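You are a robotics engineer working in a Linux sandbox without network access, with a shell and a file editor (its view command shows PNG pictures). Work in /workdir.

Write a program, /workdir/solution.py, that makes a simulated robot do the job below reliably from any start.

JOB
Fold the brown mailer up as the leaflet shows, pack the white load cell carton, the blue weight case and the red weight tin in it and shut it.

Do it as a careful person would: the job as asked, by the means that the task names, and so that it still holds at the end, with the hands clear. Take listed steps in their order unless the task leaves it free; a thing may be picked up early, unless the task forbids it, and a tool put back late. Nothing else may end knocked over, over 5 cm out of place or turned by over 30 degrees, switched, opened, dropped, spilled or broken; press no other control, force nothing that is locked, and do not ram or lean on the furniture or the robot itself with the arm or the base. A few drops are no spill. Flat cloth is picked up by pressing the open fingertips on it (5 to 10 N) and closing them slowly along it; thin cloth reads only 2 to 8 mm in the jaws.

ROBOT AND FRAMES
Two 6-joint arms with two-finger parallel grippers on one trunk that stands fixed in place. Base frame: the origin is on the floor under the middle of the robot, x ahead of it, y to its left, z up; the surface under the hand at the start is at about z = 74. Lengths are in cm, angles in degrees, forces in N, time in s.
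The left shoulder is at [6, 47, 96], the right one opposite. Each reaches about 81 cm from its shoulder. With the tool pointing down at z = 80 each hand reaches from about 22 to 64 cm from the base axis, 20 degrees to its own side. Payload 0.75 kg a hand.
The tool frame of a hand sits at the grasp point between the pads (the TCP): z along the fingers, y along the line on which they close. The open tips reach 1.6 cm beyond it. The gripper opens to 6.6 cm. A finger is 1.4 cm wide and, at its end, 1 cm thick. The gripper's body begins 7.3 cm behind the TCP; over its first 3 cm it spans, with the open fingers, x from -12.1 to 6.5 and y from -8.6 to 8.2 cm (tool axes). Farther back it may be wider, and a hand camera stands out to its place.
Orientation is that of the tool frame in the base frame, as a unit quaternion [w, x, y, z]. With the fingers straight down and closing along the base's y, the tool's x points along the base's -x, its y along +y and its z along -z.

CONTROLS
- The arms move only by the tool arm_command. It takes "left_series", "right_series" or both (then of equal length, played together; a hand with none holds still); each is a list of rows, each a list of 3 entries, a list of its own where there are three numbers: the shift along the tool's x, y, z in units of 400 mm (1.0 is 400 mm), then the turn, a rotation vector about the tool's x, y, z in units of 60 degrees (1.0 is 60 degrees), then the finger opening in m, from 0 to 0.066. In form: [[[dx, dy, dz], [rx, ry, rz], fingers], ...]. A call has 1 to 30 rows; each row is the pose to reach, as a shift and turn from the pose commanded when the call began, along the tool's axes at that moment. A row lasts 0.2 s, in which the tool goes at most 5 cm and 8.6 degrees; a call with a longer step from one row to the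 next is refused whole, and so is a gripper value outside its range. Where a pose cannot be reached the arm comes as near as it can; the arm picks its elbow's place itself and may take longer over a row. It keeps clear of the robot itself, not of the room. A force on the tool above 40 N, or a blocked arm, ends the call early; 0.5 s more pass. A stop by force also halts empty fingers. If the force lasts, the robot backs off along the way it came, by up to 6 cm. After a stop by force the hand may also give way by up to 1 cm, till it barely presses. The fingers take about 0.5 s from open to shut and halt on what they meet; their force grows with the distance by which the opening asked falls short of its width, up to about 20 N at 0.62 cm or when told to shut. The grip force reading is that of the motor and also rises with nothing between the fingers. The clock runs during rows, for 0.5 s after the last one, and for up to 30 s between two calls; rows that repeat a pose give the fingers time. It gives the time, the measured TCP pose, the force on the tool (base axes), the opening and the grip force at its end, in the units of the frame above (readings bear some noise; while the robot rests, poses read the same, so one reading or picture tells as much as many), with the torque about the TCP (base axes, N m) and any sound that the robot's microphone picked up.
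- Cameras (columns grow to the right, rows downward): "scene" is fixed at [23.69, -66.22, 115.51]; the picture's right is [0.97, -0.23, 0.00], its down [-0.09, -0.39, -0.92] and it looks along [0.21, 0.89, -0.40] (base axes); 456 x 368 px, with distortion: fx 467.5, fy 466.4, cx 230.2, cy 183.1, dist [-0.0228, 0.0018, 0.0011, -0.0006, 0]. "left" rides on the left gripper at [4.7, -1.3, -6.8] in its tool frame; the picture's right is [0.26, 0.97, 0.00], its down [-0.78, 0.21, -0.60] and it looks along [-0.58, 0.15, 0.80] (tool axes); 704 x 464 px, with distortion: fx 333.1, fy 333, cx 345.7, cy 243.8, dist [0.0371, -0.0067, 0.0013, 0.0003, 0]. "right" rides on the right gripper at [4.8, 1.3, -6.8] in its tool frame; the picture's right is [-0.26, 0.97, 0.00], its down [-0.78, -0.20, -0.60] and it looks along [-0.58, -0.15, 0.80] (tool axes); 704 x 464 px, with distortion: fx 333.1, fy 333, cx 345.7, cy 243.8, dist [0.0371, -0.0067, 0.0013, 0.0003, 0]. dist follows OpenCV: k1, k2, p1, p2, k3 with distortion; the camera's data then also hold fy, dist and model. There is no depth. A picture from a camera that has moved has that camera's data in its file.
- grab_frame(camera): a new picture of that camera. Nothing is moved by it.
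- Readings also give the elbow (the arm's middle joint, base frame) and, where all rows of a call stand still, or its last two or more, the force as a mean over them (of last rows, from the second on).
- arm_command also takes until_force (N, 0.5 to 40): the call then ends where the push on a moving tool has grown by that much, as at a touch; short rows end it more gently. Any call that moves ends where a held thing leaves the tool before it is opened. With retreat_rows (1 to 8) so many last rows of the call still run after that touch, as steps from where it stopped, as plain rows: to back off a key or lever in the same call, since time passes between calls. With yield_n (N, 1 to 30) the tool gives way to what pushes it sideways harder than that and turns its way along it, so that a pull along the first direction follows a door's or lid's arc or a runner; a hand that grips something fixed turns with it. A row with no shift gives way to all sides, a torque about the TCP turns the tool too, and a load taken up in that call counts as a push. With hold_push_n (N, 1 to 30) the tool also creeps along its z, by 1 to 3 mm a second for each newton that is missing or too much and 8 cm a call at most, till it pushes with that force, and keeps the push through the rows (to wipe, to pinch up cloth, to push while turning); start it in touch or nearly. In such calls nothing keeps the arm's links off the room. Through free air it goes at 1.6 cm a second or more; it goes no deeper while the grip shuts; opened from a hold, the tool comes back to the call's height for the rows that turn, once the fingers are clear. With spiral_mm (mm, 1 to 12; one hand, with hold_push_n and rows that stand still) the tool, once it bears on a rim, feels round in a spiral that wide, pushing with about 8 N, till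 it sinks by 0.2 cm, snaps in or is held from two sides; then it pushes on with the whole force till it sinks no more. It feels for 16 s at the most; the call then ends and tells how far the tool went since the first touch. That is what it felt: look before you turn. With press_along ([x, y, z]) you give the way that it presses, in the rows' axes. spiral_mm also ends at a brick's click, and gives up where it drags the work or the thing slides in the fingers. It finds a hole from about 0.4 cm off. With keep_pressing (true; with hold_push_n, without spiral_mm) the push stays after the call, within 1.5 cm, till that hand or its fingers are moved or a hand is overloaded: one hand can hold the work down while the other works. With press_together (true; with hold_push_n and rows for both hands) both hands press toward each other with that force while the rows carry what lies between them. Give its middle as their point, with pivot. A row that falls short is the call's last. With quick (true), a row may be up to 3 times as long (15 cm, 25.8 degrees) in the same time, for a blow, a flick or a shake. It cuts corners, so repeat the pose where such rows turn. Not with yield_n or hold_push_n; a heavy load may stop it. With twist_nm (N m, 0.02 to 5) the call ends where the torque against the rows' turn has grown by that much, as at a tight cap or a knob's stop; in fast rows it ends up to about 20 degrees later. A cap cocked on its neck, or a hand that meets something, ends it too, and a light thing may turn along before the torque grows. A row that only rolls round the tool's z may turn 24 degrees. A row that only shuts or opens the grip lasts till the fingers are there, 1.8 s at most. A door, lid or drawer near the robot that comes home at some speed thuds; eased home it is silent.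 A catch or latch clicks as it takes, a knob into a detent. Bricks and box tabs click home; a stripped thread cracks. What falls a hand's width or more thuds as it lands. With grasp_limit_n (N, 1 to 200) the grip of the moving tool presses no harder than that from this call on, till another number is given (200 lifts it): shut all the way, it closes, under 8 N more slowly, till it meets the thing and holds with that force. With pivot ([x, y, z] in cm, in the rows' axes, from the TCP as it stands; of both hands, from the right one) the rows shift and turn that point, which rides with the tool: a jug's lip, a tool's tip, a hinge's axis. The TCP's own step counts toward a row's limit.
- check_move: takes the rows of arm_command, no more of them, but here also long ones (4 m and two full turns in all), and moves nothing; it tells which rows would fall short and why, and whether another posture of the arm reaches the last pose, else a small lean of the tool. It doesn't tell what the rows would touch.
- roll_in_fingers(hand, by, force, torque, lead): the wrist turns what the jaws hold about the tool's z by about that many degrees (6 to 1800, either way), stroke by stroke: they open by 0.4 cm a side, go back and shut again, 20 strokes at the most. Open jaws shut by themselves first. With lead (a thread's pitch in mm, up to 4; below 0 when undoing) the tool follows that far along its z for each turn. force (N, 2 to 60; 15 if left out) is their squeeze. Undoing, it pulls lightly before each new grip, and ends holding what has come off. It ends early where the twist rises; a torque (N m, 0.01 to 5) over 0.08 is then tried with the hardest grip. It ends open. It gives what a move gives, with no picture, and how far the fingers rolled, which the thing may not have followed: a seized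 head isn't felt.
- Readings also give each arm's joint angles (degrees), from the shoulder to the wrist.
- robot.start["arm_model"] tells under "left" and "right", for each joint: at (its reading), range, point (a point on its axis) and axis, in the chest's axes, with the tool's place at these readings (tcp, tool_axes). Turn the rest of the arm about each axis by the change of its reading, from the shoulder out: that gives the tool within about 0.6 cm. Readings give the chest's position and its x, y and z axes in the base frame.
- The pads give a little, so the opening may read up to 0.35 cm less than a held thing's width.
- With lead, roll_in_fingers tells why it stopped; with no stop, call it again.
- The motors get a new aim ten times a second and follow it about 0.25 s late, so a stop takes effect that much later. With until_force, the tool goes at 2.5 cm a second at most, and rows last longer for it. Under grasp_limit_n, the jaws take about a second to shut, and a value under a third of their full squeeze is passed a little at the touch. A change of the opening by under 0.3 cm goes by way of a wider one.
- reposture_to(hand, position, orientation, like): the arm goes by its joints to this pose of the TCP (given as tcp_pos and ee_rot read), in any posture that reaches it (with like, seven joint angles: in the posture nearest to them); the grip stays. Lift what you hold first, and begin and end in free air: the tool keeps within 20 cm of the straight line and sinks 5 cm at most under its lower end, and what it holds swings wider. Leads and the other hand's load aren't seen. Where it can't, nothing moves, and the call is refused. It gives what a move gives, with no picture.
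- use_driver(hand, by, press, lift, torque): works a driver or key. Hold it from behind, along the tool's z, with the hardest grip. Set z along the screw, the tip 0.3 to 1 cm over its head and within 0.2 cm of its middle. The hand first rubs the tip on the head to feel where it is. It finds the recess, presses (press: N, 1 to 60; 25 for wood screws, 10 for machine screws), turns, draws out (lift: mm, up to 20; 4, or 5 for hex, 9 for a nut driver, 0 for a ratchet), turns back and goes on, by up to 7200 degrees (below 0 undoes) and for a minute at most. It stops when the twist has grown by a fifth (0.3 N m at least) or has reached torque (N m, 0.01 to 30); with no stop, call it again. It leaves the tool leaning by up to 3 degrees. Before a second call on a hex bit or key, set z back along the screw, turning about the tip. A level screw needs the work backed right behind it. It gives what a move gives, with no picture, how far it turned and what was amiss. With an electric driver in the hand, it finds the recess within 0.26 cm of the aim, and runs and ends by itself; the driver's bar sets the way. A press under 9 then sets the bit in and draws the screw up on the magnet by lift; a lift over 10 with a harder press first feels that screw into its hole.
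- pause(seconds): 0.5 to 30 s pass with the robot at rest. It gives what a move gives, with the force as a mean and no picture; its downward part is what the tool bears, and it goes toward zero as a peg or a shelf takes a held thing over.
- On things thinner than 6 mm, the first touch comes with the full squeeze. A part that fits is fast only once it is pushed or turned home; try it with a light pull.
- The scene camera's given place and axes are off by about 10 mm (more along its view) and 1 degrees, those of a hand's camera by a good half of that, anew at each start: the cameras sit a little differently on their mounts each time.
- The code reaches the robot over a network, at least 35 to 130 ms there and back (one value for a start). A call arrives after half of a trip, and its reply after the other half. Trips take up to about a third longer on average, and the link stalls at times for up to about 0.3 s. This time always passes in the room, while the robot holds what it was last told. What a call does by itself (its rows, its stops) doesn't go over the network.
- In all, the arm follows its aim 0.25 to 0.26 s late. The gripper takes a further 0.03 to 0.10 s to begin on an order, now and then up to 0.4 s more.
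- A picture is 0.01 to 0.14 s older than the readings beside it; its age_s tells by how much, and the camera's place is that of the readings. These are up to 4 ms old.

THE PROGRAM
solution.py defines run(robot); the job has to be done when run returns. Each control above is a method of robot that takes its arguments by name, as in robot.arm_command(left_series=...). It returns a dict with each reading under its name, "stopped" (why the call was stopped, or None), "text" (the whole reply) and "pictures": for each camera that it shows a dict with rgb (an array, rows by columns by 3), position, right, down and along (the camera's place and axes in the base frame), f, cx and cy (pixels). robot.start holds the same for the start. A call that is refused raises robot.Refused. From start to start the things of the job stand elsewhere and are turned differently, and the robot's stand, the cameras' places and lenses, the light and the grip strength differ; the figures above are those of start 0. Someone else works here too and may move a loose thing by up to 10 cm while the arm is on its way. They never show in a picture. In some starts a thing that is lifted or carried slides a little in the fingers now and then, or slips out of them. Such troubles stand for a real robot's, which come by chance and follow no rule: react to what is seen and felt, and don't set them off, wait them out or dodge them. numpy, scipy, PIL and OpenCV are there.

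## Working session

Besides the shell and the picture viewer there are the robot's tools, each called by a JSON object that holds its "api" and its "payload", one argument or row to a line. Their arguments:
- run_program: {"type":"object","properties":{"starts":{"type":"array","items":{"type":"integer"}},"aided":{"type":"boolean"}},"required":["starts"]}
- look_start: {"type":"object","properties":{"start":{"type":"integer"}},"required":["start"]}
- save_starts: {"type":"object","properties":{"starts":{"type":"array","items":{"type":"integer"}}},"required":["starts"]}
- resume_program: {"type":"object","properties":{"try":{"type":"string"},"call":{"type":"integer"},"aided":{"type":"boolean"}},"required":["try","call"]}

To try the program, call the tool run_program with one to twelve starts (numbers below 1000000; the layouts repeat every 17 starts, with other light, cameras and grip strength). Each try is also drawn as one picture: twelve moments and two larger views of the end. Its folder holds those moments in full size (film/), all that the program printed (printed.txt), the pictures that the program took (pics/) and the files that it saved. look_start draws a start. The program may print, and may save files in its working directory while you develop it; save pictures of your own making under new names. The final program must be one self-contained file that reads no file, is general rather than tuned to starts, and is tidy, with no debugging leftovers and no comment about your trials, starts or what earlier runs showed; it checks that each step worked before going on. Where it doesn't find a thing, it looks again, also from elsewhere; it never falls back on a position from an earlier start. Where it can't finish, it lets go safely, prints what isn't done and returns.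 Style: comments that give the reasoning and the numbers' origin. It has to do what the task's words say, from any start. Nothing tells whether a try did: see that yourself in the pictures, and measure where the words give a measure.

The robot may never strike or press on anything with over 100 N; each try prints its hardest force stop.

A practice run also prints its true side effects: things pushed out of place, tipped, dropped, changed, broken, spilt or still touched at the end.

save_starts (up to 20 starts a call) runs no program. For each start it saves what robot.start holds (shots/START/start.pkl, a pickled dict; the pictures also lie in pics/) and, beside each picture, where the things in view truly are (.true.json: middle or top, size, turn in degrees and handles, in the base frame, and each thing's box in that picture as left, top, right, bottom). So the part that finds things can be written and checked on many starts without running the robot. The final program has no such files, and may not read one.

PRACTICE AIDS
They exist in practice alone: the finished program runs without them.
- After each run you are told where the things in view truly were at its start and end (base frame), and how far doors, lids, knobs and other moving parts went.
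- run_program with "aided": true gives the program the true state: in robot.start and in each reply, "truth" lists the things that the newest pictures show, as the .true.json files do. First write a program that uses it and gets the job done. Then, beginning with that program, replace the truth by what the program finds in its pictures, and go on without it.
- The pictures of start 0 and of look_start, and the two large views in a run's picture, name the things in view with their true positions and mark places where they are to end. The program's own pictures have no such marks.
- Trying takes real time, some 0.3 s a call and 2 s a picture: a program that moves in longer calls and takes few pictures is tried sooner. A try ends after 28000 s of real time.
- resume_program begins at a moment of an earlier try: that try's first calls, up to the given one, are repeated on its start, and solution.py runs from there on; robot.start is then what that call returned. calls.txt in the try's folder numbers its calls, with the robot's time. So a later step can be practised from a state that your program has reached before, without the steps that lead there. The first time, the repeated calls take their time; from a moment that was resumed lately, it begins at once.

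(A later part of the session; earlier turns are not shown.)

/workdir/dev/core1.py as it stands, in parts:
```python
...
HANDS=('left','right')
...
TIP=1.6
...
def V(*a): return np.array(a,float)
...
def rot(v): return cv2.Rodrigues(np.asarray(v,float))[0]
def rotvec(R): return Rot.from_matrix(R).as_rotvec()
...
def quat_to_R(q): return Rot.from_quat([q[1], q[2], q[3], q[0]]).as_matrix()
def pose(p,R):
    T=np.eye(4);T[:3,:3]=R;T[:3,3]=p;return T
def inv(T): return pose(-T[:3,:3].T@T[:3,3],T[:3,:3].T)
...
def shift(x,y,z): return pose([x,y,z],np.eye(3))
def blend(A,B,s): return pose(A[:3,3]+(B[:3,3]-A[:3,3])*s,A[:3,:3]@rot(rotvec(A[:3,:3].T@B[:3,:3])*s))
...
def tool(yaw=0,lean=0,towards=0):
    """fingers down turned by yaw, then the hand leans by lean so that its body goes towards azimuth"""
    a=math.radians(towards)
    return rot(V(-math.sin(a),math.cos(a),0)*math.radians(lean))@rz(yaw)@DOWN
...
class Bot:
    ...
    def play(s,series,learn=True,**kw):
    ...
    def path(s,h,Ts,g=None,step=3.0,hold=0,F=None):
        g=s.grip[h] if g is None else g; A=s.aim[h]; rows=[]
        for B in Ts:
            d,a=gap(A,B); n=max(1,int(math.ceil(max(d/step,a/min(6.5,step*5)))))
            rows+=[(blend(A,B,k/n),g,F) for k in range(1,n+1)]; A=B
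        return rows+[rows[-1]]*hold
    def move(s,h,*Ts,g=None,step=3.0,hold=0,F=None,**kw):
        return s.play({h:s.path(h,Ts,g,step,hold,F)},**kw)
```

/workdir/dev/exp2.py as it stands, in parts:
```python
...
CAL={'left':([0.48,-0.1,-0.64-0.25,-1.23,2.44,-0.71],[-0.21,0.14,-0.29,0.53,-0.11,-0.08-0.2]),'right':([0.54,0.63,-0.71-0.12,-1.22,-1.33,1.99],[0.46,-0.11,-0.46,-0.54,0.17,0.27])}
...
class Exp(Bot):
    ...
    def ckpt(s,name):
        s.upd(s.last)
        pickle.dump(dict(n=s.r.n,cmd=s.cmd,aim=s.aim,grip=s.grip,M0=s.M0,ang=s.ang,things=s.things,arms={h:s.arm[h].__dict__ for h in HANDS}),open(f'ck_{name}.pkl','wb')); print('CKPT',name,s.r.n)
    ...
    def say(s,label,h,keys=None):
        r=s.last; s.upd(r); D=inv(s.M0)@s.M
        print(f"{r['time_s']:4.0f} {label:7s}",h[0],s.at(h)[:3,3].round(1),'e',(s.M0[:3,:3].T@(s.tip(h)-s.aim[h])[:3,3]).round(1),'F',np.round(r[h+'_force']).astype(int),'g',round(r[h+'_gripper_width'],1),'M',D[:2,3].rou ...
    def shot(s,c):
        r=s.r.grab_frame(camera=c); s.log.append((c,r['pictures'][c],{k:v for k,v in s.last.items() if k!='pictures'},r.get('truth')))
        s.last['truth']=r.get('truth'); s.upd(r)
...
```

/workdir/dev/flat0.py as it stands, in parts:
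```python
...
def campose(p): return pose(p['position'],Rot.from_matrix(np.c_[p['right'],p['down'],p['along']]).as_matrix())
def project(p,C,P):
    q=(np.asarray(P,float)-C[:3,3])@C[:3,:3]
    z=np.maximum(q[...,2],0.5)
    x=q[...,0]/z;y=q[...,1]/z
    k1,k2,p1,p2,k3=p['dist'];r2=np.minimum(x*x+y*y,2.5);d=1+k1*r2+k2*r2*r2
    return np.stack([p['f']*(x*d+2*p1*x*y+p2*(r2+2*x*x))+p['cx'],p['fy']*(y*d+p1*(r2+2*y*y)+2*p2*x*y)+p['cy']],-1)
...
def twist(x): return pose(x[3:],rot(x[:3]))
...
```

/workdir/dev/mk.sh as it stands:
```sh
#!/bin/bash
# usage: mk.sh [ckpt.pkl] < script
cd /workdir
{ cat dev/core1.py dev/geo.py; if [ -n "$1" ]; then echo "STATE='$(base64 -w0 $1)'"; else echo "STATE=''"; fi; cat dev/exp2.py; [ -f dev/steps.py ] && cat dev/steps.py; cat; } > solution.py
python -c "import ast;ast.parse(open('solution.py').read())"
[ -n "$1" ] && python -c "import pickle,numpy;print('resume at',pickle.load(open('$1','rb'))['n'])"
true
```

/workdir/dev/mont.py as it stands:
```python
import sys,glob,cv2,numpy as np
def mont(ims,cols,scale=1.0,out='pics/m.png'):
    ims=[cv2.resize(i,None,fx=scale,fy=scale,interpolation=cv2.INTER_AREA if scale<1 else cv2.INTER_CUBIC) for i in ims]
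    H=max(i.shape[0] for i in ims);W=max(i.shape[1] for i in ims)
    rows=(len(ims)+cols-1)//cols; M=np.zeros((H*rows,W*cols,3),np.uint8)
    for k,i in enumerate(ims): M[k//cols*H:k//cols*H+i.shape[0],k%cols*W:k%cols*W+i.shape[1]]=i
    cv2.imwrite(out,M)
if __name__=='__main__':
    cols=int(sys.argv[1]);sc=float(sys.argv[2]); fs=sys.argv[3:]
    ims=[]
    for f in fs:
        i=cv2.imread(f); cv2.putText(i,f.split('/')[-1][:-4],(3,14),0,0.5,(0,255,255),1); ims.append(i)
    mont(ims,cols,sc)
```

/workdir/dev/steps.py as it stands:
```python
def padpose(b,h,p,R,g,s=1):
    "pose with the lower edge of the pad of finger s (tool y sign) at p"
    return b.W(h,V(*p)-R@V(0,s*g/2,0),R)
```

{"api": "resume_program", "payload": {
  "try": "runs/015_start4",
  "call": 17,
  "aided": true
}}

```text
start 4: the program ran to its end; ended at 99 s after 49 calls; force stops 0; side effects: none; picture: runs/017_start4/film.png
truly, at the start (base frame, cm): brown mailer middle [34.8, 8.3, 74.1], turned -77.0 degrees; white load cell carton middle [52.6, -9.3, 74.8], turned 161.0 degrees; brown mailer inside top [35.2, 8.4, 74.3], turned -77.0 degrees; blue weight case middle [61.7, -8.8, 74.8], turned 97.0 degrees; red weight tin middle [54.4, -17.0, 74.8], turned -71.0 degrees; brown mailer left back ear middle [40.5, 20.9, 74.1], turned to 0.0 degrees (shut 90.0, open 0.0); brown mailer left outer wall middle [32.1, 19.8, 74.1], turned to -0.0 degrees (shut 90.0, open 0.0); brown mailer left wall top middle [31.4, 22.9, 74.1], turned to 0.0 degrees (shut 90.0, open 0.0); brown mailer back wall middle [43.1, 10.3, 74.1], turned to -0.0 degrees (shut 90.0, open 0.0); brown mailer left inner wall middle [30.6, 26.0, 74.1], turned to 0.0 degrees (shut 90.0, open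 0.0); brown mailer left lid wing middle [49.1, 21.8, 74.1], turned to 0.0 degrees (shut 90.0, open 0.0); blue spacer middle [36.5, -29.0, 74.6], turned -86.0 degrees; brown mailer left front ear middle [24.1, 17.1, 74.1], turned to -0.0 degrees (shut 90.0, open 0.0); thumb nut middle [44.0, -29.0, 74.7], turned 0.0 degrees; brown mailer lid middle [51.3, 12.2, 74.1], turned to -0.0 degrees (shut 90.0, open 0.0); brown mailer right inner wall middle [38.9, -9.4, 74.1], turned to 0.0 degrees (shut 90.0, open 0.0)
truly, at the end (base frame, cm): brown mailer middle [36.8, 6.0, 74.1], turned -80.0 degrees; white load cell carton middle [52.6, -9.3, 74.8], turned 161.0 degrees; brown mailer inside top [37.2, 6.1, 74.3], turned -80.0 degrees; blue weight case middle [61.7, -8.8, 74.8], turned 97.0 degrees; red weight tin middle [54.4, -17.0, 74.8], turned -71.0 degrees; brown mailer left inner wall middle [33.6, 23.9, 74.2], turned to -0.0 degrees (shut 90.0, open 0.0); brown mailer left wall top middle [34.2, 20.7, 74.2], turned to -0.0 degrees (shut 90.0, open 0.0); brown mailer left outer wall middle [34.7, 17.6, 74.2], turned to 0.1 degrees (shut 90.0, open 0.0); brown mailer front wall middle [28.4, 4.5, 74.2], turned to 0.1 degrees (shut 90.0, open 0.0); brown mailer left back ear middle [43.2, 18.3, 74.2], turned to 0.0 degrees (shut 90.0, open 0.0); brown mailer left front ear middle [26.6, 15.3, 74.2], turned to 0.0 degrees (shut 90.0, open 0.0); brown mailer back wall middle [45.3, 7.5, 74.1], turned to 0.0 degrees (shut 90.0, open 0.0); brown mailer right outer wall middle [38.9, -5.6, 74.2], turned to 0.0 degrees (shut 90.0, open 0.0); brown mailer right front ear middle [30.5, -6.3, 74.2], turned to 0.0 degrees (shut 90.0, open 0.0); brown mailer right wall top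 middle [39.5, -8.8, 74.2], turned to -0.0 degrees (shut 90.0, open 0.0); brown mailer right back ear middle [47.1, -3.3, 74.2], turned to 0.0 degrees (shut 90.0, open 0.0)
truly, parts that move: brown mailer left back ear turns from 90 (shut) to 0 (open) degrees: 0 at the start, 0 to 0 on the way, 0 at the end; brown mailer left outer wall turns from 90 (shut) to 0 (open) degrees: -0 at the start, -0 to 0.1 on the way, 0.1 at the end; brown mailer left wall top turns from 90 (shut) to 0 (open) degrees: 0 at the start, 0 to 0 on the way, -0 at the end; brown mailer back wall turns from 90 (shut) to 0 (open) degrees: -0 at the start, -0 to -0 on the way, 0 at the end; brown mailer left inner wall turns from 90 (shut) to 0 (open) degrees: 0 at the start, 0 to 0 on the way, -0 at the end; brown mailer left lid wing turns from 90 (shut) to 0 (open) degrees: 0 at the start, 0 to 0.1 on the way, 0.1 at the end; brown mailer left front ear turns from 90 (shut) to 0 (open) degrees: -0 at the start, -0 to -0 on the way, 0 at the end; brown mailer lid turns from 90 (shut) to 0 (open) degrees: -0 at the start, -0 to -0 on the way, -0 at the end
closed z 0.15 moved 0.40 face at -0.44 g 0.01 [-4.  3.  2.]
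closed z 0.31 moved 0.00 face at -0.11 g 0.01 [-4.  3.  2.]
closed z 0.35 moved 0.00 face at 0.02 g 0.01 [-4.  3.  1.]
xside z 0.21 moved 0.40 face at -0.31 g 0.01 [-4.  4.  2.]
xside z 0.33 moved 0.00 face at 0.13 g 0.01 [-4.  3.  2.]
pad z 0.37 moved 0.58 face at 3.64 g 6.62 [-4.  3.  2.]
pad z 0.52 moved 0.10 face at 3.94 g 6.62 [-5.  4.  4.]
open outer z -0.00 moved 0.51 face at -3.90 g 6.62 [-4.  3.  2.]
   !! ['left hand out of reach, approached as far as the arm can: row 22 (row 22: joint 6 at its end (1 is at the shoulder); short by 0.2 cm and 5.0 degrees)']
   !! ['left hand out of reach, approached as far as the arm can: row 1 (row 1: joint 6 at its end (1 is at the shoulder); short by 0.3 cm and 5.0 degrees)']
   !! ['left hand out of reach, approached as far as the arm can: row 4 (row 4: joint 6 at its end (1 is at the shoulder); short by 0.3 cm and 3.0 degrees)']
   !! ['left hand out of reach, approached as far as the arm can: row 3 (row 3: joint 6 at its end (1 is at the shoulder); short by 0.4 cm and 3.0 degrees)']
closed180 z 1.37 moved 0.00 face at -3.06 g 0.0 [-3.  2.  2.]
   !! ['left hand out of reach, approached as far as the arm can: row 1 (row 1: joint 6 at its end (1 is at the shoulder); short by 0.5 cm and 3.0 degrees)']
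```

```bash
cd /workdir
cat > dev/t7.py <<'EOF'
import sys,pickle; sys.path.insert(0,'dev')
from flat0 import *
from mont import mont
np.set_printoptions(suppress=True,linewidth=170,precision=2)
ims=[]
for s in range(17):
    st=pickle.load(open(f'shots/{s}/start.pkl','rb'))
    if s==0:
        for h in HANDS: print([(j['at'],j['range']) for j in st['arm_model'][h]['joints']] if 'joints' in st['arm_model'][h] else st['arm_model'][h])
    for h in HANDS:
        p=st['pictures'][h]; T=pose(st[h+'_tcp_pos'],quat_to_R(st[h+'_ee_rot']))@shift(0,0,TIP); X=inv(T)@campose(p)
        if s<5: print(s,h,X[:3,3],np.degrees(rotvec(X[:3,:3])),p['f'],p['cx'],p['cy'],p['dist'][:2],st[h+'_gripper_width'])
        if s in(0,1,2,3,4,5) and h=='left':
            im=p['rgb'][...,::-1].copy(); im=(255*(im/255.)**0.6).astype(np.uint8); im=cv2.resize(im,None,fx=2,fy=2,interpolation=cv2.INTER_CUBIC)
            for u in project(p,X,[(x,y,0) for x in(-.6,.6) for y in(-3.3,3.3)]): cv2.circle(im,(int(u[0]*2+.5),int(u[1]*2+.5)),3,(0,0,255),-1)
            ims.append(im[200:620,350:1100])
mont(ims,2)
EOF
python dev/t7.py
```

```text
{'at': [50.7, 9.94, 0.0, 84.75, 0.12, 86.25, 50.45], 'range': [[-175.0, 175.0], [-104.0, 70.0], [0.0, 0.0], [2.0, 178.0], [-175.0, 175.0], [-105.0, 126.0], [-175.0, 175.0]], 'point': [[6.0, 47.0, -4.8], [6.0, 47.0, 0.0], [6.0, 47.0, 0.0], [12.99, 38.45, 28.52], [25.62, 23.03, 26.89], [31.93, 15.32, 26.07], [31.81, 15.44, 15.59]], 'axis': [[0.0, 0.0, -1.0], [0.7739, 0.6333, 0.0], [0.0, 0.0, 0.0], [0.7739, 0.6333, 0.0], [-0.6312, 0.7713, 0.0818], [0.7738, 0.6335, -0.002], [0.0121, -0.0115, 0.9999]], 'slides': [False, False, False, False, False, False, False], 'tcp': [31.7, 15.54, 6.1], 'tool_axes': [[-0.9999, 0.0034, 0.0113], [0.0035, 0.9999, 0.0115], [-0.0113, 0.0115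, -0.9999]]}
{'at': [53.23, 22.44, 0.0, 68.7, 0.07, 89.83, 52.97], 'range': [[-175.0, 175.0], [-104.0, 70.0], [0.0, 0.0], [2.0, 178.0], [-175.0, 175.0], [-105.0, 126.0], [-175.0, 175.0]], 'point': [[6.0, -47.0, -4.81], [6.0, -47.0, 0.0], [6.0, -47.0, 0.0], [16.15, -33.42, 25.46], [28.12, -17.4, 25.06], [34.1, -9.39, 24.86], [33.99, -9.52, 14.39]], 'axis': [[0.0, 0.0, 1.0], [-0.8011, 0.5986, 0.0], [0.0, 0.0, 0.0], [-0.8011, 0.5986, 0.0], [0.5985, 0.8009, -0.0198], [-0.801, 0.5986, 0.0012], [-0.011, -0.0127, -0.9999]], 'slides': [False, False, False, False, False, False, False], 'tcp': [33.89, -9.65, 4.89], 'tool_axes': [[-0.9999, -0.0038, 0.0103], [-0.0039, 0.9999, -0.0127], [-0.0102, -0.0127, -0.9999]]}
0 left [ 4.67 -1.32 -8.43] [-31.11 -23.86  72.38] 333.1 345.7 243.8 [ 0.04 -0.01] 6.59
0 right [ 4.75  1.31 -8.35] [-25.66 -33.32 100.74] 333.1 345.7 243.8 [ 0.04 -0.01] 6.61
1 left [ 4.62 -1.29 -8.39] [-31.11 -24.11  72.53] 333.1 345.7 243.8 [ 0.04 -0.01] 6.6
1 right [ 4.77  1.26 -8.31] [-25.73 -33.4  100.91] 333.1 345.7 243.8 [ 0.04 -0.01] 6.59
2 left [ 4.71 -1.36 -8.4 ] [-31.26 -23.9   72.53] 333.1 345.7 243.8 [ 0.04 -0.01] 6.6
2 right [ 4.72  1.28 -8.34] [-25.7  -33.27 100.87] 333.1 345.7 243.8 [ 0.04 -0.01] 6.58
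3 left [ 4.85 -1.32 -8.41] [-31.2  -23.97  72.33] 333.1 345.7 243.8 [ 0.04 -0.01] 6.58
3 right [ 4.73  1.25 -8.34] [-25.71 -33.36 100.76] 333.1 345.7 243.8 [ 0.04 -0.01] 6.58
4 left [ 4.75 -1.21 -8.25] [-31.19 -23.94  72.25] 333.1 345.7 243.8 [ 0.04 -0.01] 6.6
4 right [ 4.72  1.23 -8.31] [-25.54 -33.35 100.67] 333.1 345.7 243.8 [ 0.04 -0.01] 6.55
```

View /workdir/pics/m.png

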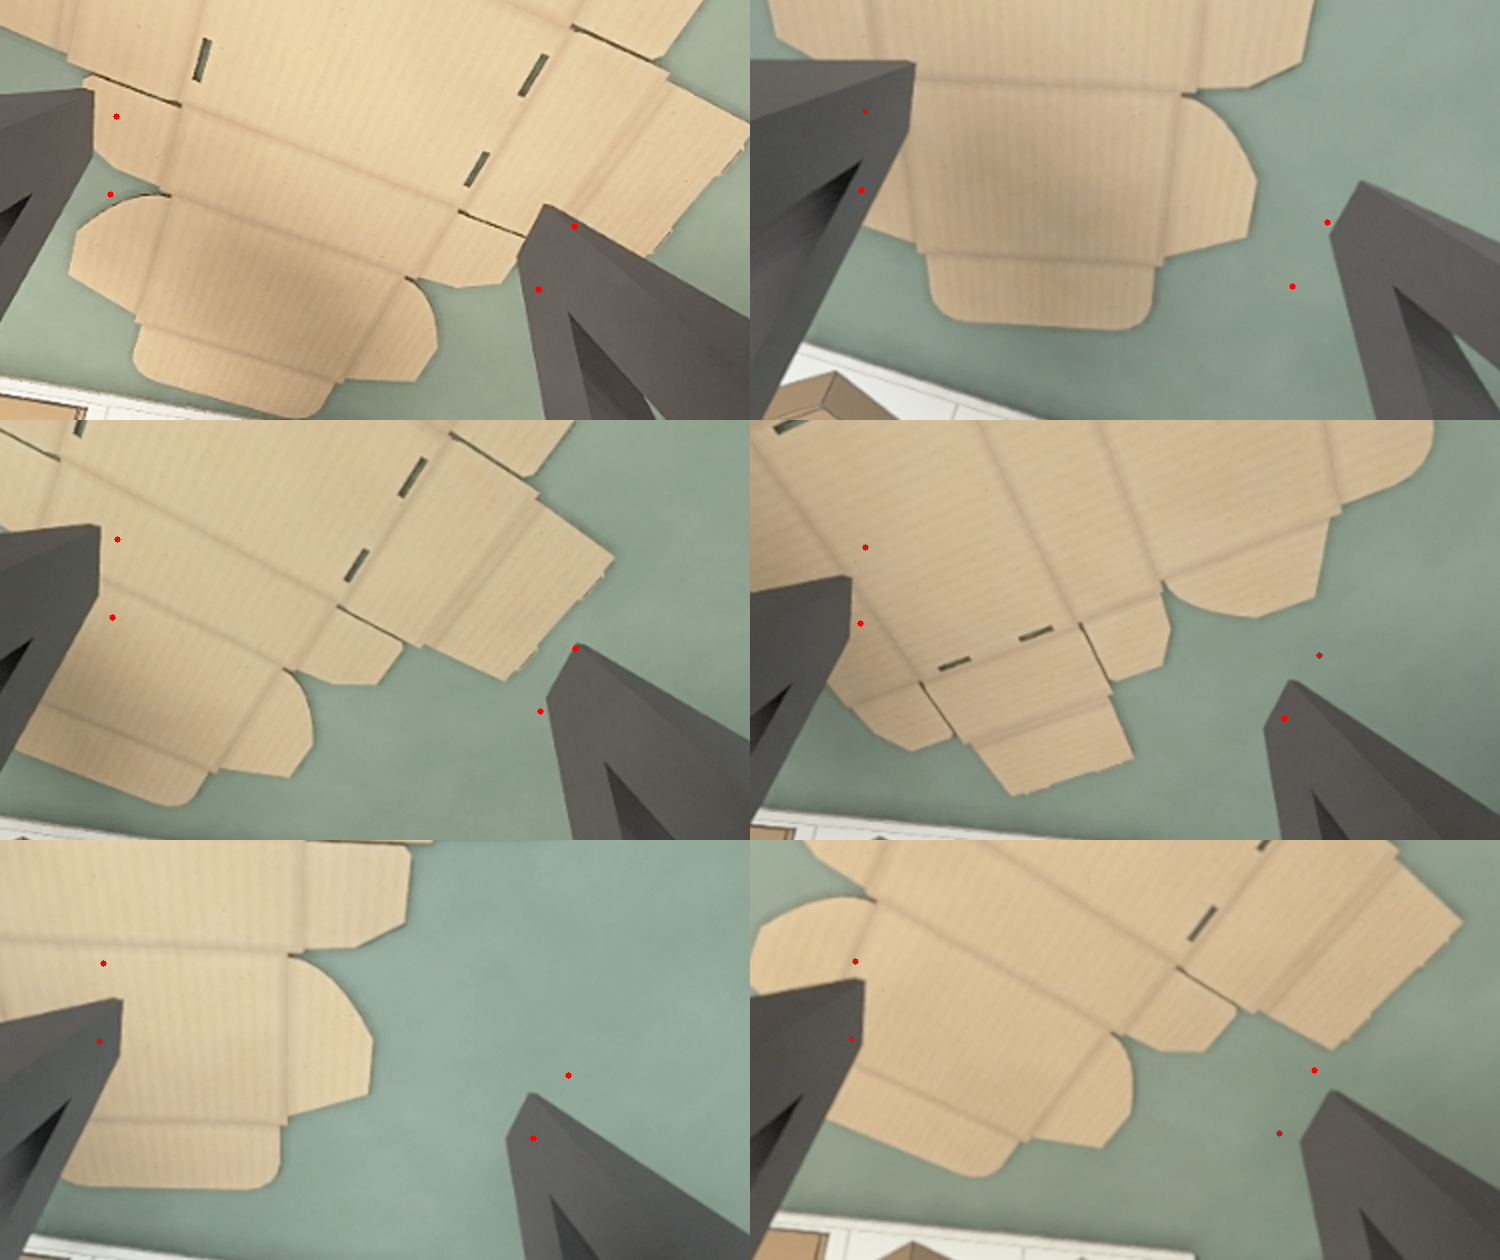

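```bash
cd /workdir; cat runs/017_start4/pics/*left.json | head -c 900; echo; ls runs/017_start4/pics runs/015_start4/pics runs/016_start4/pics; cat > dev/fing.py <<'EOF'
import sys,pickle,json,glob; sys.path.insert(0,'dev')
from flat0 import *
from mont import mont
from scipy.optimize import least_squares
np.set_printoptions(suppress=True,linewidth=170,precision=3)
NOM={'left':pose([4.72,-1.28,-8.35],rot(np.radians([-31.18,-23.95,72.4]))),'right':pose([4.72,1.28,-8.35],rot(np.radians([-25.67,-33.34,100.8])))}
def model(sh,g):
    w,a,b,t,a2,c=sh; P=[];T=[];O=[];I=[]
    for s in(1,-1):
        for i,(p0,d,ts) in enumerate([((-w,0,0),(-a,b,-1),np.linspace(.25,2.8,12)),((w,t,0),(a2,c,-1),np.linspace(.2,2.0,12)),((0,0,0),(w,0,0),np.linspace(-.7,.7,6))]):
            m=V(1,s,1)
            for u in ts: P.append((V(*p0)+V(*d)*u+V(0,g/2,0))*m); T.append(V(*d)*m); I.append(i)
            O+=[V(0,s*(g/2+.3),-1.2)]*len(ts)
    return np.array(P),np.array(T),np.array(O),np.array(I)
def normals(p,C,P,T,O):
    uv=project(p,C,P); t=project(p,C,P+.02*T)-uv; n=np.c_[t[:,1],-t[:,0]]; n/=np.linalg.norm(n,axis=1)[:,None]
    return uv,n*np.sign(((uv-project(p,C,O))*n).sum(1))[:,None]
def measure(p,C,P,T,O,R):
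    im=cv2.GaussianBlur(p['rgb'].astype(np.float32).mean(2),(0,0),.6); uv,n=normals(p,C,P,T,O)
    s=np.arange(-R-3,R+3.01,.5); G=uv[:,None]+n[:,None]*s[None,:,None]
    pr=map_coordinates(im,[G[...,1],G[...,0]],order=1,mode='nearest')
    lo=pr[:,:-12];hi=pr[:,12:]; sc=np.where((lo<60)&(hi>lo+30),np.log(pr[:,8:-4]+5)-np.log(pr[:,4:-8]+5),0)
    k=np.argmax(sc*(1-.2*np.abs(s[6:-6])/R),1); good=sc[np.arange(len(k)),k]>.25; off=s[6:-6][k]
    dp=np.maximum(np.diff(pr,axis=1),0)**2; sm=(s[1:]+s[:-1])/2
    for _ in range(2):
        ww=dp*(np.abs(sm-off[:,None])<2.6); off=(ww*sm).sum(1)/(ww.sum(1)+1e-9)
    return uv+n*off[:,None],n,good
def fitcam(views,h,sh,x=None,radii=(45,30,15,8,4)):
    x=np.zeros(6) if x is None else x
    for R in radii:
        C=NOM[h]@twist(x); D=[(p,g,*measure(p,C,*model(sh,g)[:3],R)) for p,g in views]
        f=lambda x:np.r_[res(D,h,sh,x)/max(1,R/5),x/np.r_[[.015]*3,[.5]*3]*.5]
        x=least_squares(f,x,loss='cauchy').x
    return x,D
def res(D,h,sh,x):
    C=NOM[h]@twist(x); return np.concatenate([((project(p,C,model(sh,g)[0])-q)*n).sum(1)*good for p,g,q,n,good in D])
if __name__=='__main__':
    sets=[]
    for s in range(17):
        st=pickle.load(open(f'shots/{s}/start.pkl','rb'))
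        for h in HANDS: sets.append((s,h,[(st['pictures'][h],6.6)]))
    for c,p,r,_ in pickle.load(open('runs/004_start4/log.pkl','rb'))+pickle.load(open('runs/003_start4/log.pkl','rb')):
        g=r[c+'_gripper_width'] if c!='scene' else 6.6
        if g<6.4: print(c,g,end=';')
    f=sorted(glob.glob('runs/017_start4/pics/*left.png'))[-1]; p=dict(sets[8][2][0][0]); p['rgb']=cv2.imread(f)[...,::-1].copy(); sets[8][2].append((p,0))
    sh=V(.5,.31,.15,.08,.31,.45); X=[None]*len(sets)
    for it in range(3):
        out=[fitcam(v,h,sh,x,(45,30,15,8,4) if it<2 else (6,3)) for (s,h,v),x in zip(sets,X)]; X=[o[0] for o in out]
        def f(z): return np.concatenate([np.r_[res(o[1],h,z[:6],z[6+6*i:12+6*i])*2,z[6+6*i:12+6*i]/np.r_[[.012]*3,[.4]*3]] for i,(o,(s,h,v)) in enumerate(zip(out,sets))])
        from scipy.sparse import lil_matrix
        z0=np.r_[sh,np.concatenate(X)]; S=lil_matrix((len(f(z0)),len(z0))); S[:,:6]=1; k=0
        for i,o in enumerate(out): n=60*len(o[1])+6; S[k:k+n,6+6*i:12+6*i]=1; k+=n
        z=least_squares(f,z0,jac_sparsity=S,loss='cauchy',x_scale='jac',max_nfev=25).x; sh=z[:6]; X=list(z[6:].reshape(-1,6)); print(sh)
    A=np.array(X); print('mean',np.degrees(A[:,:3].mean(0)),A[:,3:].mean(0),'sd',np.degrees(A[:,:3].std(0)),A[:,3:].std(0))
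    print([round(float(np.sqrt((res(o[1],h,sh,x)**2).mean())),2) for o,(s,h,v),x in zip(out,sets,X)])
    for i in (8,9): print(np.degrees(X[i][:3]),X[i][3:])
    ims=[]
    for i,k in((8,0),(8,1),(9,0),(3,0)):
        s,h,v=sets[i]; p,g=v[k]; im=(255*(p['rgb'][...,::-1]/255.)**0.6).astype(np.uint8); im=cv2.resize(im,None,fx=2,fy=2,interpolation=cv2.INTER_CUBIC)
        for u in project(p,NOM[h]@twist(X[i]),model(sh,g)[0]): cv2.circle(im,(int(u[0]*2+1),int(u[1]*2+1)),1,(0,0,255),-1)
        ims.append(im[200:750,200:1250])
    mont(ims,2,.7)
EOF
time python dev/fing.py
```

```text
{"position": [42.73, 24.18, 94.17], "right": [-0.3665, 0.9303, -0.0151], "down": [0.7254, 0.296, 0.6214], "along": [0.5826, 0.2168, -0.7834], "f": 333.1, "cx": 345.7, "cy": 243.8, "fy": 333.0, "dist": [0.0371, -0.0067, 0.0013, 0.0003, 0], "model": "radial", "age_s": 0.126}{"position": [28.45, 29.1, 87.2], "right": [-0.363, 0.9315, -0.0225], "down": [0.7243, 0.2972, 0.6221], "along": [0.5862, 0.2095, -0.7826], "f": 333.1, "cx": 345.7, "cy": 243.8, "fy": 333.0, "dist": [0.0371, -0.0067, 0.0013, 0.0003, 0], "model": "radial", "age_s": 0.121}
runs/015_start4/pics:
000_left.json
000_left.png
000_right.json
000_right.png
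000_scene.json
000_scene.png
001_left.json
001_left.png
016_left.json
016_left.png

runs/016_start4/pics:
024_left.json
024_left.png
033_scene.json
033_scene.png
035_scene.json
035_scene.png
036_right.json
036_right.png

runs/017_start4/pics:
025_left.json
025_left.png
028_left.json
028_left.png
left 0.0;left 3.31;right 0.01;right 3.31;[0.5   0.34  0.15  0.072 0.31  0.46 ]
[0.505 0.342 0.147 0.076 0.31  0.462]
[0.508 0.339 0.144 0.081 0.307 0.463]
mean [-6.037 -0.199  0.017] [ 0.097 -0.692  0.213] sd [0.4   1.039 1.076] [0.479 0.409 0.801]
[0.46, 0.53, 0.27, 0.22, 0.34, 0.31, 0.53, 0.64, 0.97, 0.38, 0.49, 0.45, 0.35, 0.31, 0.32, 0.41, 0.41, 0.26, 0.25, 0.38, 0.29, 0.59, 0.63, 0.21, 0.35, 0.49, 0.22, 0.44, 0.25, 0.74, 0.57, 0.46, 0.28, 0.4]
[-5.83  -0.762 -0.807] [ 0.373 -1.26  -1.243]
[-6.122 -0.782  1.976] [-0.127 -0.784 -0.559]
real	1m31.571s
user	1m29.766s
sys	0m0.683s
```

View /workdir/pics/m.png

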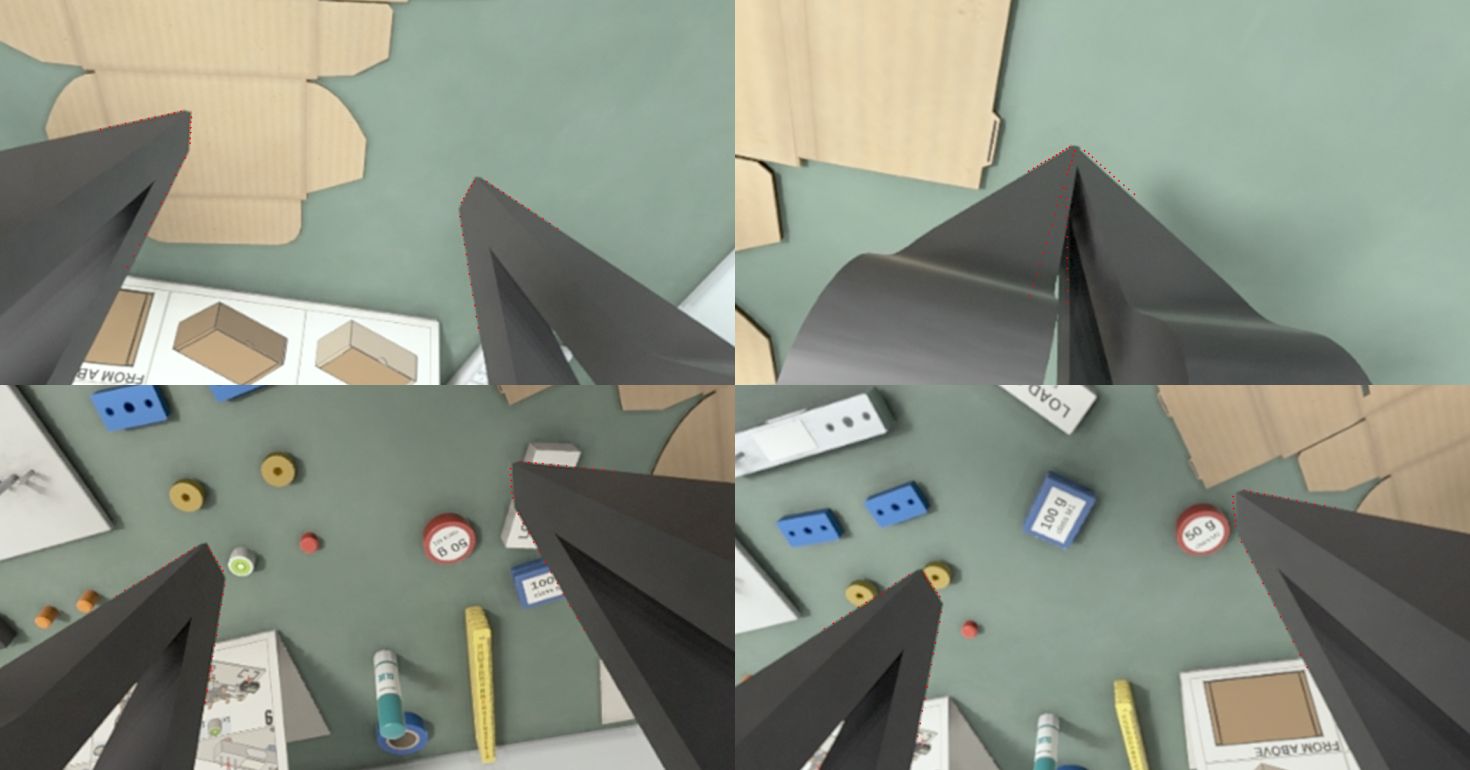

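{"api": "save_starts", "payload": {
  "starts": [17,18,19,20,21,22,23,24,25,26,27,28,29,30,31,32,33,34,35,36]
}}

```text
shots/17: start.pkl, pics/000_scene.true.json, pics/000_right.true.json, pics/000_left.true.json
shots/18: start.pkl, pics/000_scene.true.json, pics/000_right.true.json, pics/000_left.true.json
shots/19: start.pkl, pics/000_scene.true.json, pics/000_right.true.json, pics/000_left.true.json
shots/20: start.pkl, pics/000_scene.true.json, pics/000_right.true.json, pics/000_left.true.json
shots/21: start.pkl, pics/000_scene.true.json, pics/000_right.true.json, pics/000_left.true.json
shots/22: start.pkl, pics/000_scene.true.json, pics/000_right.true.json, pics/000_left.true.json
shots/23: start.pkl, pics/000_scene.true.json, pics/000_right.true.json, pics/000_left.true.json
shots/24: start.pkl, pics/000_scene.true.json, pics/000_right.true.json, pics/000_left.true.json
shots/25: start.pkl, pics/000_scene.true.json, pics/000_right.true.json, pics/000_left.true.json
shots/26: start.pkl, pics/000_scene.true.json, pics/000_right.true.json, pics/000_left.true.json
shots/27: start.pkl, pics/000_scene.true.json, pics/000_right.true.json, pics/000_left.true.json
shots/28: start.pkl, pics/000_scene.true.json, pics/000_right.true.json, pics/000_left.true.json
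shots/29: start.pkl, pics/000_scene.true.json, pics/000_right.true.json, pics/000_left.true.json
shots/30: start.pkl, pics/000_scene.true.json, pics/000_right.true.json, pics/000_left.true.json
shots/31: start.pkl, pics/000_scene.true.json, pics/000_right.true.json, pics/000_left.true.json
shots/32: start.pkl, pics/000_scene.true.json, pics/000_right.true.json, pics/000_left.true.json
shots/33: start.pkl, pics/000_scene.true.json, pics/000_right.true.json, pics/000_left.true.json
shots/34: start.pkl, pics/000_scene.true.json, pics/000_right.true.json, pics/000_left.true.json
shots/35: start.pkl, pics/000_scene.true.json, pics/000_right.true.json, pics/000_left.true.json
shots/36: start.pkl, pics/000_scene.true.json, pics/000_right.true.json, pics/000_left.true.json
```

```bash
cd /workdir; cat > dev/fing2.py <<'EOF'
import sys; sys.path.insert(0,'dev')
import fing
from fing import *
U0=np.linspace(.25,2.8,12);U1=np.linspace(.2,2.0,12);U2=np.linspace(-.35,.35,6)
def model(sh,g):
    p0=np.r_[[[sh[0],sh[1],0]]*12,[[sh[4],sh[5],0]]*12,[[(sh[0]+sh[4])/2,sh[8],sh[9]]]*6]
    d=np.r_[[[sh[2],sh[3],-1]]*12,[[sh[6],sh[7],-1]]*12,[[1,sh[10],sh[11]]]*6]
    P=p0+d*np.r_[U0,U1,U2][:,None]+V(0,g/2,0); m=V(1,-1,1); O=np.tile(V((sh[0]+sh[4])/2,g/2+.3,-1.2),(30,1))
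    return np.r_[P,P*m],np.r_[d,d*m],np.r_[O,O*m],None
fing.model=model
_m=fing.measure
def measure(p,C,P,T,O,R):
    q,n,good=_m(p,C,P,T,O,R)
    if abs(O[0,1])<1: good&=np.tile((np.arange(30)>=12)&(np.arange(30)<24),2)
    return q,n,good
fing.measure=measure
if __name__=='__main__':
    sets=[]
    for s in range(37):
        st=pickle.load(open(f'shots/{s}/start.pkl','rb'))
        for h in HANDS: sets.append((s,h,[({k:v for k,v in st['pictures'][h].items()},6.6)]))
    for c,p,r,_ in pickle.load(open('runs/004_start4/log.pkl','rb'))+pickle.load(open('runs/003_start4/log.pkl','rb')):
        g=r[c+'_gripper_width'] if c!='scene' else 6.6
        if g<6.4: sets[8+(c=='right')][2].append((p,round(g,1)))
    sh=V(-.5,0,-.34,.145,.5,.08,.31,.46,0,0,0,0); sh0=sh.copy(); X=[None]*len(sets)
    for it in range(4):
        out=[fitcam(v,h,sh,x,(45,30,15,8,4) if it<1 else (8,3)) for (s,h,v),x in zip(sets,X)]; X=[o[0] for o in out]
        for gn in range(6):
            H=np.diag(1/np.r_[[.5,.1,.3,.3]*2,.1,.3,.05,.3]**2); gr=-H@(sh-sh0); keep=[]
            for o,(s,h,v),x in zip(out,sets,X):
                f=lambda z:res(o[1],h,z[:12],z[12:]); z=np.r_[sh,x]; r=f(z); J=np.stack([(f(z+np.eye(18)[j]*1e-5)-r)/1e-5 for j in range(18)],1)
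                w=1/(1+(r/.5)**2)/.5**2*.3; A=J.T@(J*w[:,None]); b=-J.T@(w*r); Pi=np.diag(1/np.r_[[.01]*3,.45,.45,.8]**2)
                A[12:,12:]+=Pi; b[12:]-=Pi@x; Ai=np.linalg.inv(A[12:,12:]); H+=A[:12,:12]-A[:12,12:]@Ai@A[12:,:12]; gr+=b[:12]-A[:12,12:]@Ai@b[12:]; keep.append((Ai,A[12:,:12],b[12:]))
            d=np.linalg.solve(H,gr); sh=sh+d; X=[x+Ai@(b-B@d) for x,(Ai,B,b) in zip(X,keep)]
        print(sh)
    print('sd',np.sqrt(np.diag(np.linalg.inv(H))))
    A=np.array(X)
    for k in (0,1): print('mean',np.degrees(A[k::2,:3].mean(0)),A[k::2,3:].mean(0),'sd',np.degrees(A[k::2,:3].std(0)),A[k::2,3:].std(0))
    print([round(float(np.sqrt((res(o[1],h,sh,x)**2).mean())),2) for o,(s,h,v),x in zip(out,sets,X)])
    for i in (8,9): print(np.degrees(X[i][:3]),X[i][3:], 'tip in cam',inv(NOM[sets[i][1]]@twist(X[i]))[:3,3])
EOF
time python dev/fing2.py; python dev/t2.py | grep -A1 -E "off cost|base cost"
```

```text
[-0.133 -0.033 -0.344  0.091  0.822  0.084  0.208  0.411 -0.008 -0.037  0.018  0.026]
[-0.147 -0.028 -0.346  0.092  0.818  0.093  0.209  0.407 -0.005 -0.024  0.022  0.04 ]
[-0.145 -0.028 -0.345  0.092  0.818  0.091  0.209  0.408 -0.005 -0.027  0.022  0.041]
[-0.146 -0.028 -0.345  0.092  0.818  0.091  0.209  0.408 -0.005 -0.026  0.022  0.041]
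sd [0.082 0.012 0.007 0.004 0.062 0.038 0.005 0.014 0.01  0.076 0.011 0.027]
mean [-0.023  0.06  -0.138] [ 0.156  0.078 -0.086] sd [0.256 0.178 0.377] [0.337 0.346 0.651]
mean [ 0.013 -0.054 -0.015] [-0.029 -0.022  0.189] sd [0.25  0.262 0.537] [0.279 0.346 0.678]
[0.35, 0.45, 0.27, 0.09, 0.17, 0.11, 0.08, 0.73, 0.59, 0.53, 0.08, 0.37, 0.11, 0.09, 0.11, 0.42, 0.47, 0.14, 0.18, 0.11, 0.1, 0.44, 0.86, 0.11, 0.1, 0.55, 0.11, 0.24, 0.1, 0.18, 0.33, 0.56, 0.23, 0.16, 0.18, 0.44, 0.1, 0.12, 0.12, 0.09, 0.11, 0.62, 0.12, 0.37, 0.1, 0.29, 0.1, 0.39, 0.12, 0.26, 0.1, 0.88, 0.08, 0.59, 0.08, 0.09, 0.08, 0.31, 0.13, 0.12, 0.4, 0.15, 0.12, 0.65, 0.42, 0.1, 0.12, 0.07, 0.11, 0.07, 0.75, 0.29, 0.12, 0.25]
[ 0.202 -0.107  0.156] [ 0.345 -0.359 -1.413] tip in cam [-0.304 -0.66  11.034]
[ 0.165 -0.318  0.979] [-0.339  0.071 -0.643] tip in cam [ 0.347 -1.101 10.263]
left off cost 32 rms [0.1  0.14 0.07 0.26 0.21 0.14] 
   off [ 0.84  0.6  -1.35 -1.25  2.67 -0.17] cam [ 0.1   0.1  -0.07  0.27 -0.41 -1.31] 
--
left +base cost 8 rms [0.04 0.06 0.04 0.11 0.08 0.07] 
   off [ 0.48 -0.1  -0.64 -1.23  2.44 -0.71] cam [-0.11  0.03 -0.17  0.29 -0.5  -1.4 ] 
--
right off cost 20 rms [0.1  0.1  0.05 0.21 0.25 0.12] 
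   off [ 0.94 -0.41  0.41 -1.1  -1.59  2.66] cam [-0.21  0.17  0.55 -0.37 -0.16 -0.42] 
--
right +base cost 5 rms [0.05 0.04 0.04 0.1  0.11 0.07] 
   off [ 0.54  0.63 -0.71 -1.22 -1.33  1.99] cam [-0.03  0.14  0.46 -0.39  0.02 -0.54] 
real	0m57.093s
user	0m55.463s
sys	0m0.692s
```

```bash
cd /workdir
dev/mk.sh runs/015_start4/ck_held.pkl <<'EOF'
def run(robot):
    b=Exp(robot); h='left'; K='Lwing lid back tuck'; Rm=b.M0[:3,:3]
    def P(y,z,l,g=6.6,x=18.1): return padpose(b,h,(x,y,z),tool(0,l,90),g)
    b.move(h,P(13.4,4,6),g=6.6); b.shot('left'); b.move(h,P(13.4,0.8,6),hold=1); b.say('pre',h,K)
    b.move(h,P(13.4,0.1,6),step=0.3,hold=1,learn=False,F=V(0,0,-1)); b.say('down',h,K)
    b.move(h,P(12.4,0.1,6),step=0.3,hold=2,learn=False,F=Rm@V(0,-4,-1)); b.say('in',h,K)
    def arc(a0,a1,r0,r1,l0,l1,f0,f1):
        rows=[]
        for s in np.linspace(0,1,7)[1:]:
            a=math.radians(a0+(a1-a0)*s); r=r0+(r1-r0)*s
            rows.append((P(7.7+r*math.cos(a),0.1+r*math.sin(a),l0+(l1-l0)*s),6.6,Rm@V(0,-math.cos(a),-math.sin(a))*(f0+(f1-f0)*s)))
        b.play({h:rows},learn=False); b.say('arc %d'%a1,h,K)
    arc(0,15,4.7,4.7,6,10,4,4); arc(15,30,4.7,4.6,10,20,4,3); arc(30,50,4.6,4.3,20,40,3,1)
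    arc(50,50,4.3,2.3,40,40,1,0)
    b.shot('scene')
    y,z=7.7+2.3*math.cos(.873),.1+2.3*math.sin(.873)
    rows=[(P(y,z,40,g),g,None) for g in np.linspace(6.6,0,12)]
    b.play({h:rows+rows[-1:]*3},learn=False); b.say('shut',h,K); b.shot('scene'); b.shot('right')
    b.ckpt('wing')
EOF
```

```text
resume at 17
```

{"api": "resume_program", "payload": {
  "try": "runs/015_start4",
  "call": 17,
  "aided": true
}}

```text
start 4: the program ran to its end; ended at 45 s after 13 calls; force stops 0; side effects: order box is still touched; picture: runs/019_start4/film.png
truly, at the start (base frame, cm): brown mailer middle [34.8, 8.3, 74.1], turned -77.0 degrees; white load cell carton middle [52.6, -9.3, 74.8], turned 161.0 degrees; brown mailer inside top [35.2, 8.4, 74.3], turned -77.0 degrees; blue weight case middle [61.7, -8.8, 74.8], turned 97.0 degrees; red weight tin middle [54.4, -17.0, 74.8], turned -71.0 degrees; brown mailer left back ear middle [40.5, 20.9, 74.1], turned to 0.0 degrees (shut 90.0, open 0.0); brown mailer left outer wall middle [32.1, 19.8, 74.1], turned to -0.0 degrees (shut 90.0, open 0.0); brown mailer left wall top middle [31.4, 22.9, 74.1], turned to 0.0 degrees (shut 90.0, open 0.0); brown mailer back wall middle [43.1, 10.3, 74.1], turned to -0.0 degrees (shut 90.0, open 0.0); brown mailer left inner wall middle [30.6, 26.0, 74.1], turned to 0.0 degrees (shut 90.0, open 0.0); brown mailer left lid wing middle [49.1, 21.8, 74.1], turned to 0.0 degrees (shut 90.0, open 0.0); blue spacer middle [36.5, -29.0, 74.6], turned -86.0 degrees; brown mailer left front ear middle [24.1, 17.1, 74.1], turned to -0.0 degrees (shut 90.0, open 0.0); thumb nut middle [44.0, -29.0, 74.7], turned 0.0 degrees; brown mailer lid middle [51.3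, 12.2, 74.1], turned to -0.0 degrees (shut 90.0, open 0.0); brown mailer right inner wall middle [38.9, -9.4, 74.1], turned to 0.0 degrees (shut 90.0, open 0.0)
truly, at the end (base frame, cm): brown mailer middle [36.8, 7.8, 74.1], turned -86.0 degrees; white load cell carton middle [52.6, -9.3, 74.8], turned 161.0 degrees; blue weight case middle [61.7, -8.8, 74.8], turned 97.0 degrees; red weight tin middle [54.4, -17.0, 74.8], turned -71.0 degrees; brown mailer left lid wing middle [53.0, 18.9, 74.2], turned to -0.0 degrees (shut 90.0, open 0.0); brown mailer front wall middle [28.3, 7.1, 74.2], turned to 0.1 degrees (shut 90.0, open 0.0); brown mailer right outer wall middle [37.7, -3.9, 74.2], turned to 0.1 degrees (shut 90.0, open 0.0); brown mailer right front ear middle [29.2, -3.8, 74.2], turned to 0.1 degrees (shut 90.0, open 0.0); brown mailer back wall middle [45.3, 8.5, 74.1], turned to 0.0 degrees (shut 90.0, open 0.0); brown mailer lid middle [53.6, 9.1, 74.2], turned to -0.0 degrees (shut 90.0, open 0.0); brown mailer right wall top middle [37.9, -7.1, 74.2], turned to -0.0 degrees (shut 90.0, open 0.0); brown mailer right back ear middle [46.0, -2.5, 74.2], turned to 0.1 degrees (shut 90.0, open 0.0); brown mailer tuck flap middle [61.6, 9.7, 74.2], turned to -0.0 degrees (shut 90.0, open 0.0); brown mailer left outer wall middle [35.8, 19.5, 74.2], turned to 0.2 degrees (shut 90.0, open 0.0); brown mailer right inner wall middle [38.2, -10.3, 74.2], turned to -0.0 degrees (shut 90.0, open 0.0); brown mailer left front ear middle [27.5, 18.1, 74.2], turned to 0.0 degrees (shut 90.0, open 0.0)
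truly, parts that move: brown mailer left back ear turns from 90 (shut) to 0 (open) degrees: 0 at the start, 0 to 0 on the way, 0 at the end; brown mailer left outer wall turns from 90 (shut) to 0 (open) degrees: -0 at the start, -0 to 0.2 on the way, 0.2 at the end; brown mailer left wall top turns from 90 (shut) to 0 (open) degrees: 0 at the start, 0 to 0 on the way, 0 at the end; brown mailer back wall turns from 90 (shut) to 0 (open) degrees: -0 at the start, -0 to -0 on the way, 0 at the end; brown mailer left inner wall turns from 90 (shut) to 0 (open) degrees: 0 at the start, 0 to 0 on the way, 0 at the end; brown mailer left lid wing turns from 90 (shut) to 0 (open) degrees: 0 at the start, 0 to 0.1 on the way, -0 at the end; brown mailer left front ear turns from 90 (shut) to 0 (open) degrees: -0 at the start, -0 to -0 on the way, 0 at the end; brown mailer lid turns from 90 (shut) to 0 (open) degrees: -0 at the start, -0 to -0 on the way, -0 at the end
  30 pre     l [18.1  9.7  1.1] e [-0.  -0.4 -0.1] F [ 1 -1  3] g 6.6 M [-0.  -0.1] 0 0 back=0 Lwing=0 lid=-0 tuck=-0
  31 down    l [18.   9.8  0.5] e [-0.1 -0.3  0.1] F [-7  3  6] g 6.6 M [-0.  -0.1] 0 0 back=0 Lwing=0 lid=-0 tuck=-0
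  33 in      l [17.9  8.8  0.6] e [-0.2 -0.3  0.2] F [-11  13   9] g 6.6 M [-0.  -0.1] 0 0 back=-0 Lwing=0 lid=-0 tuck=-0
  35 arc 15  l [16.6  6.4  1.9] e [-1.5 -2.6  0. ] F [10 -6 -4] g 6.6 M [ 0.4 -0.4] -4 0 back=0 Lwing=-0 lid=-0 tuck=-0
  37 arc 30  l [17.1  7.   3.3] e [-1.  -1.5 -0.2] F [ 8 -4 -4] g 6.6 M [ 0.4 -0.4] -4 0 back=0 Lwing=-0 lid=-0 tuck=-0
  38 arc 50  l [17.8  7.7  5.3] e [-0.3 -0.3 -0.2] F [ 8 -4 -5] g 6.6 M [ 0.4 -0.4] -4 0 back=0 Lwing=-0 lid=-0 tuck=-0
  40 arc 50  l [18.1  6.7  4. ] e [ 0.  0. -0.] F [-5  2  3] g 6.6 M [ 0.4 -0.4] -4 0 back=0 Lwing=-0 lid=-0 tuck=-0
  44 shut    l [18.3  8.9  1.9] e [ 0.2 -0.3  0. ] F [0 0 2] g 0.0 M [ 0.5 -0.4] -4 0 back=0 Lwing=-0 lid=-0 tuck=-0
CKPT wing 30
```

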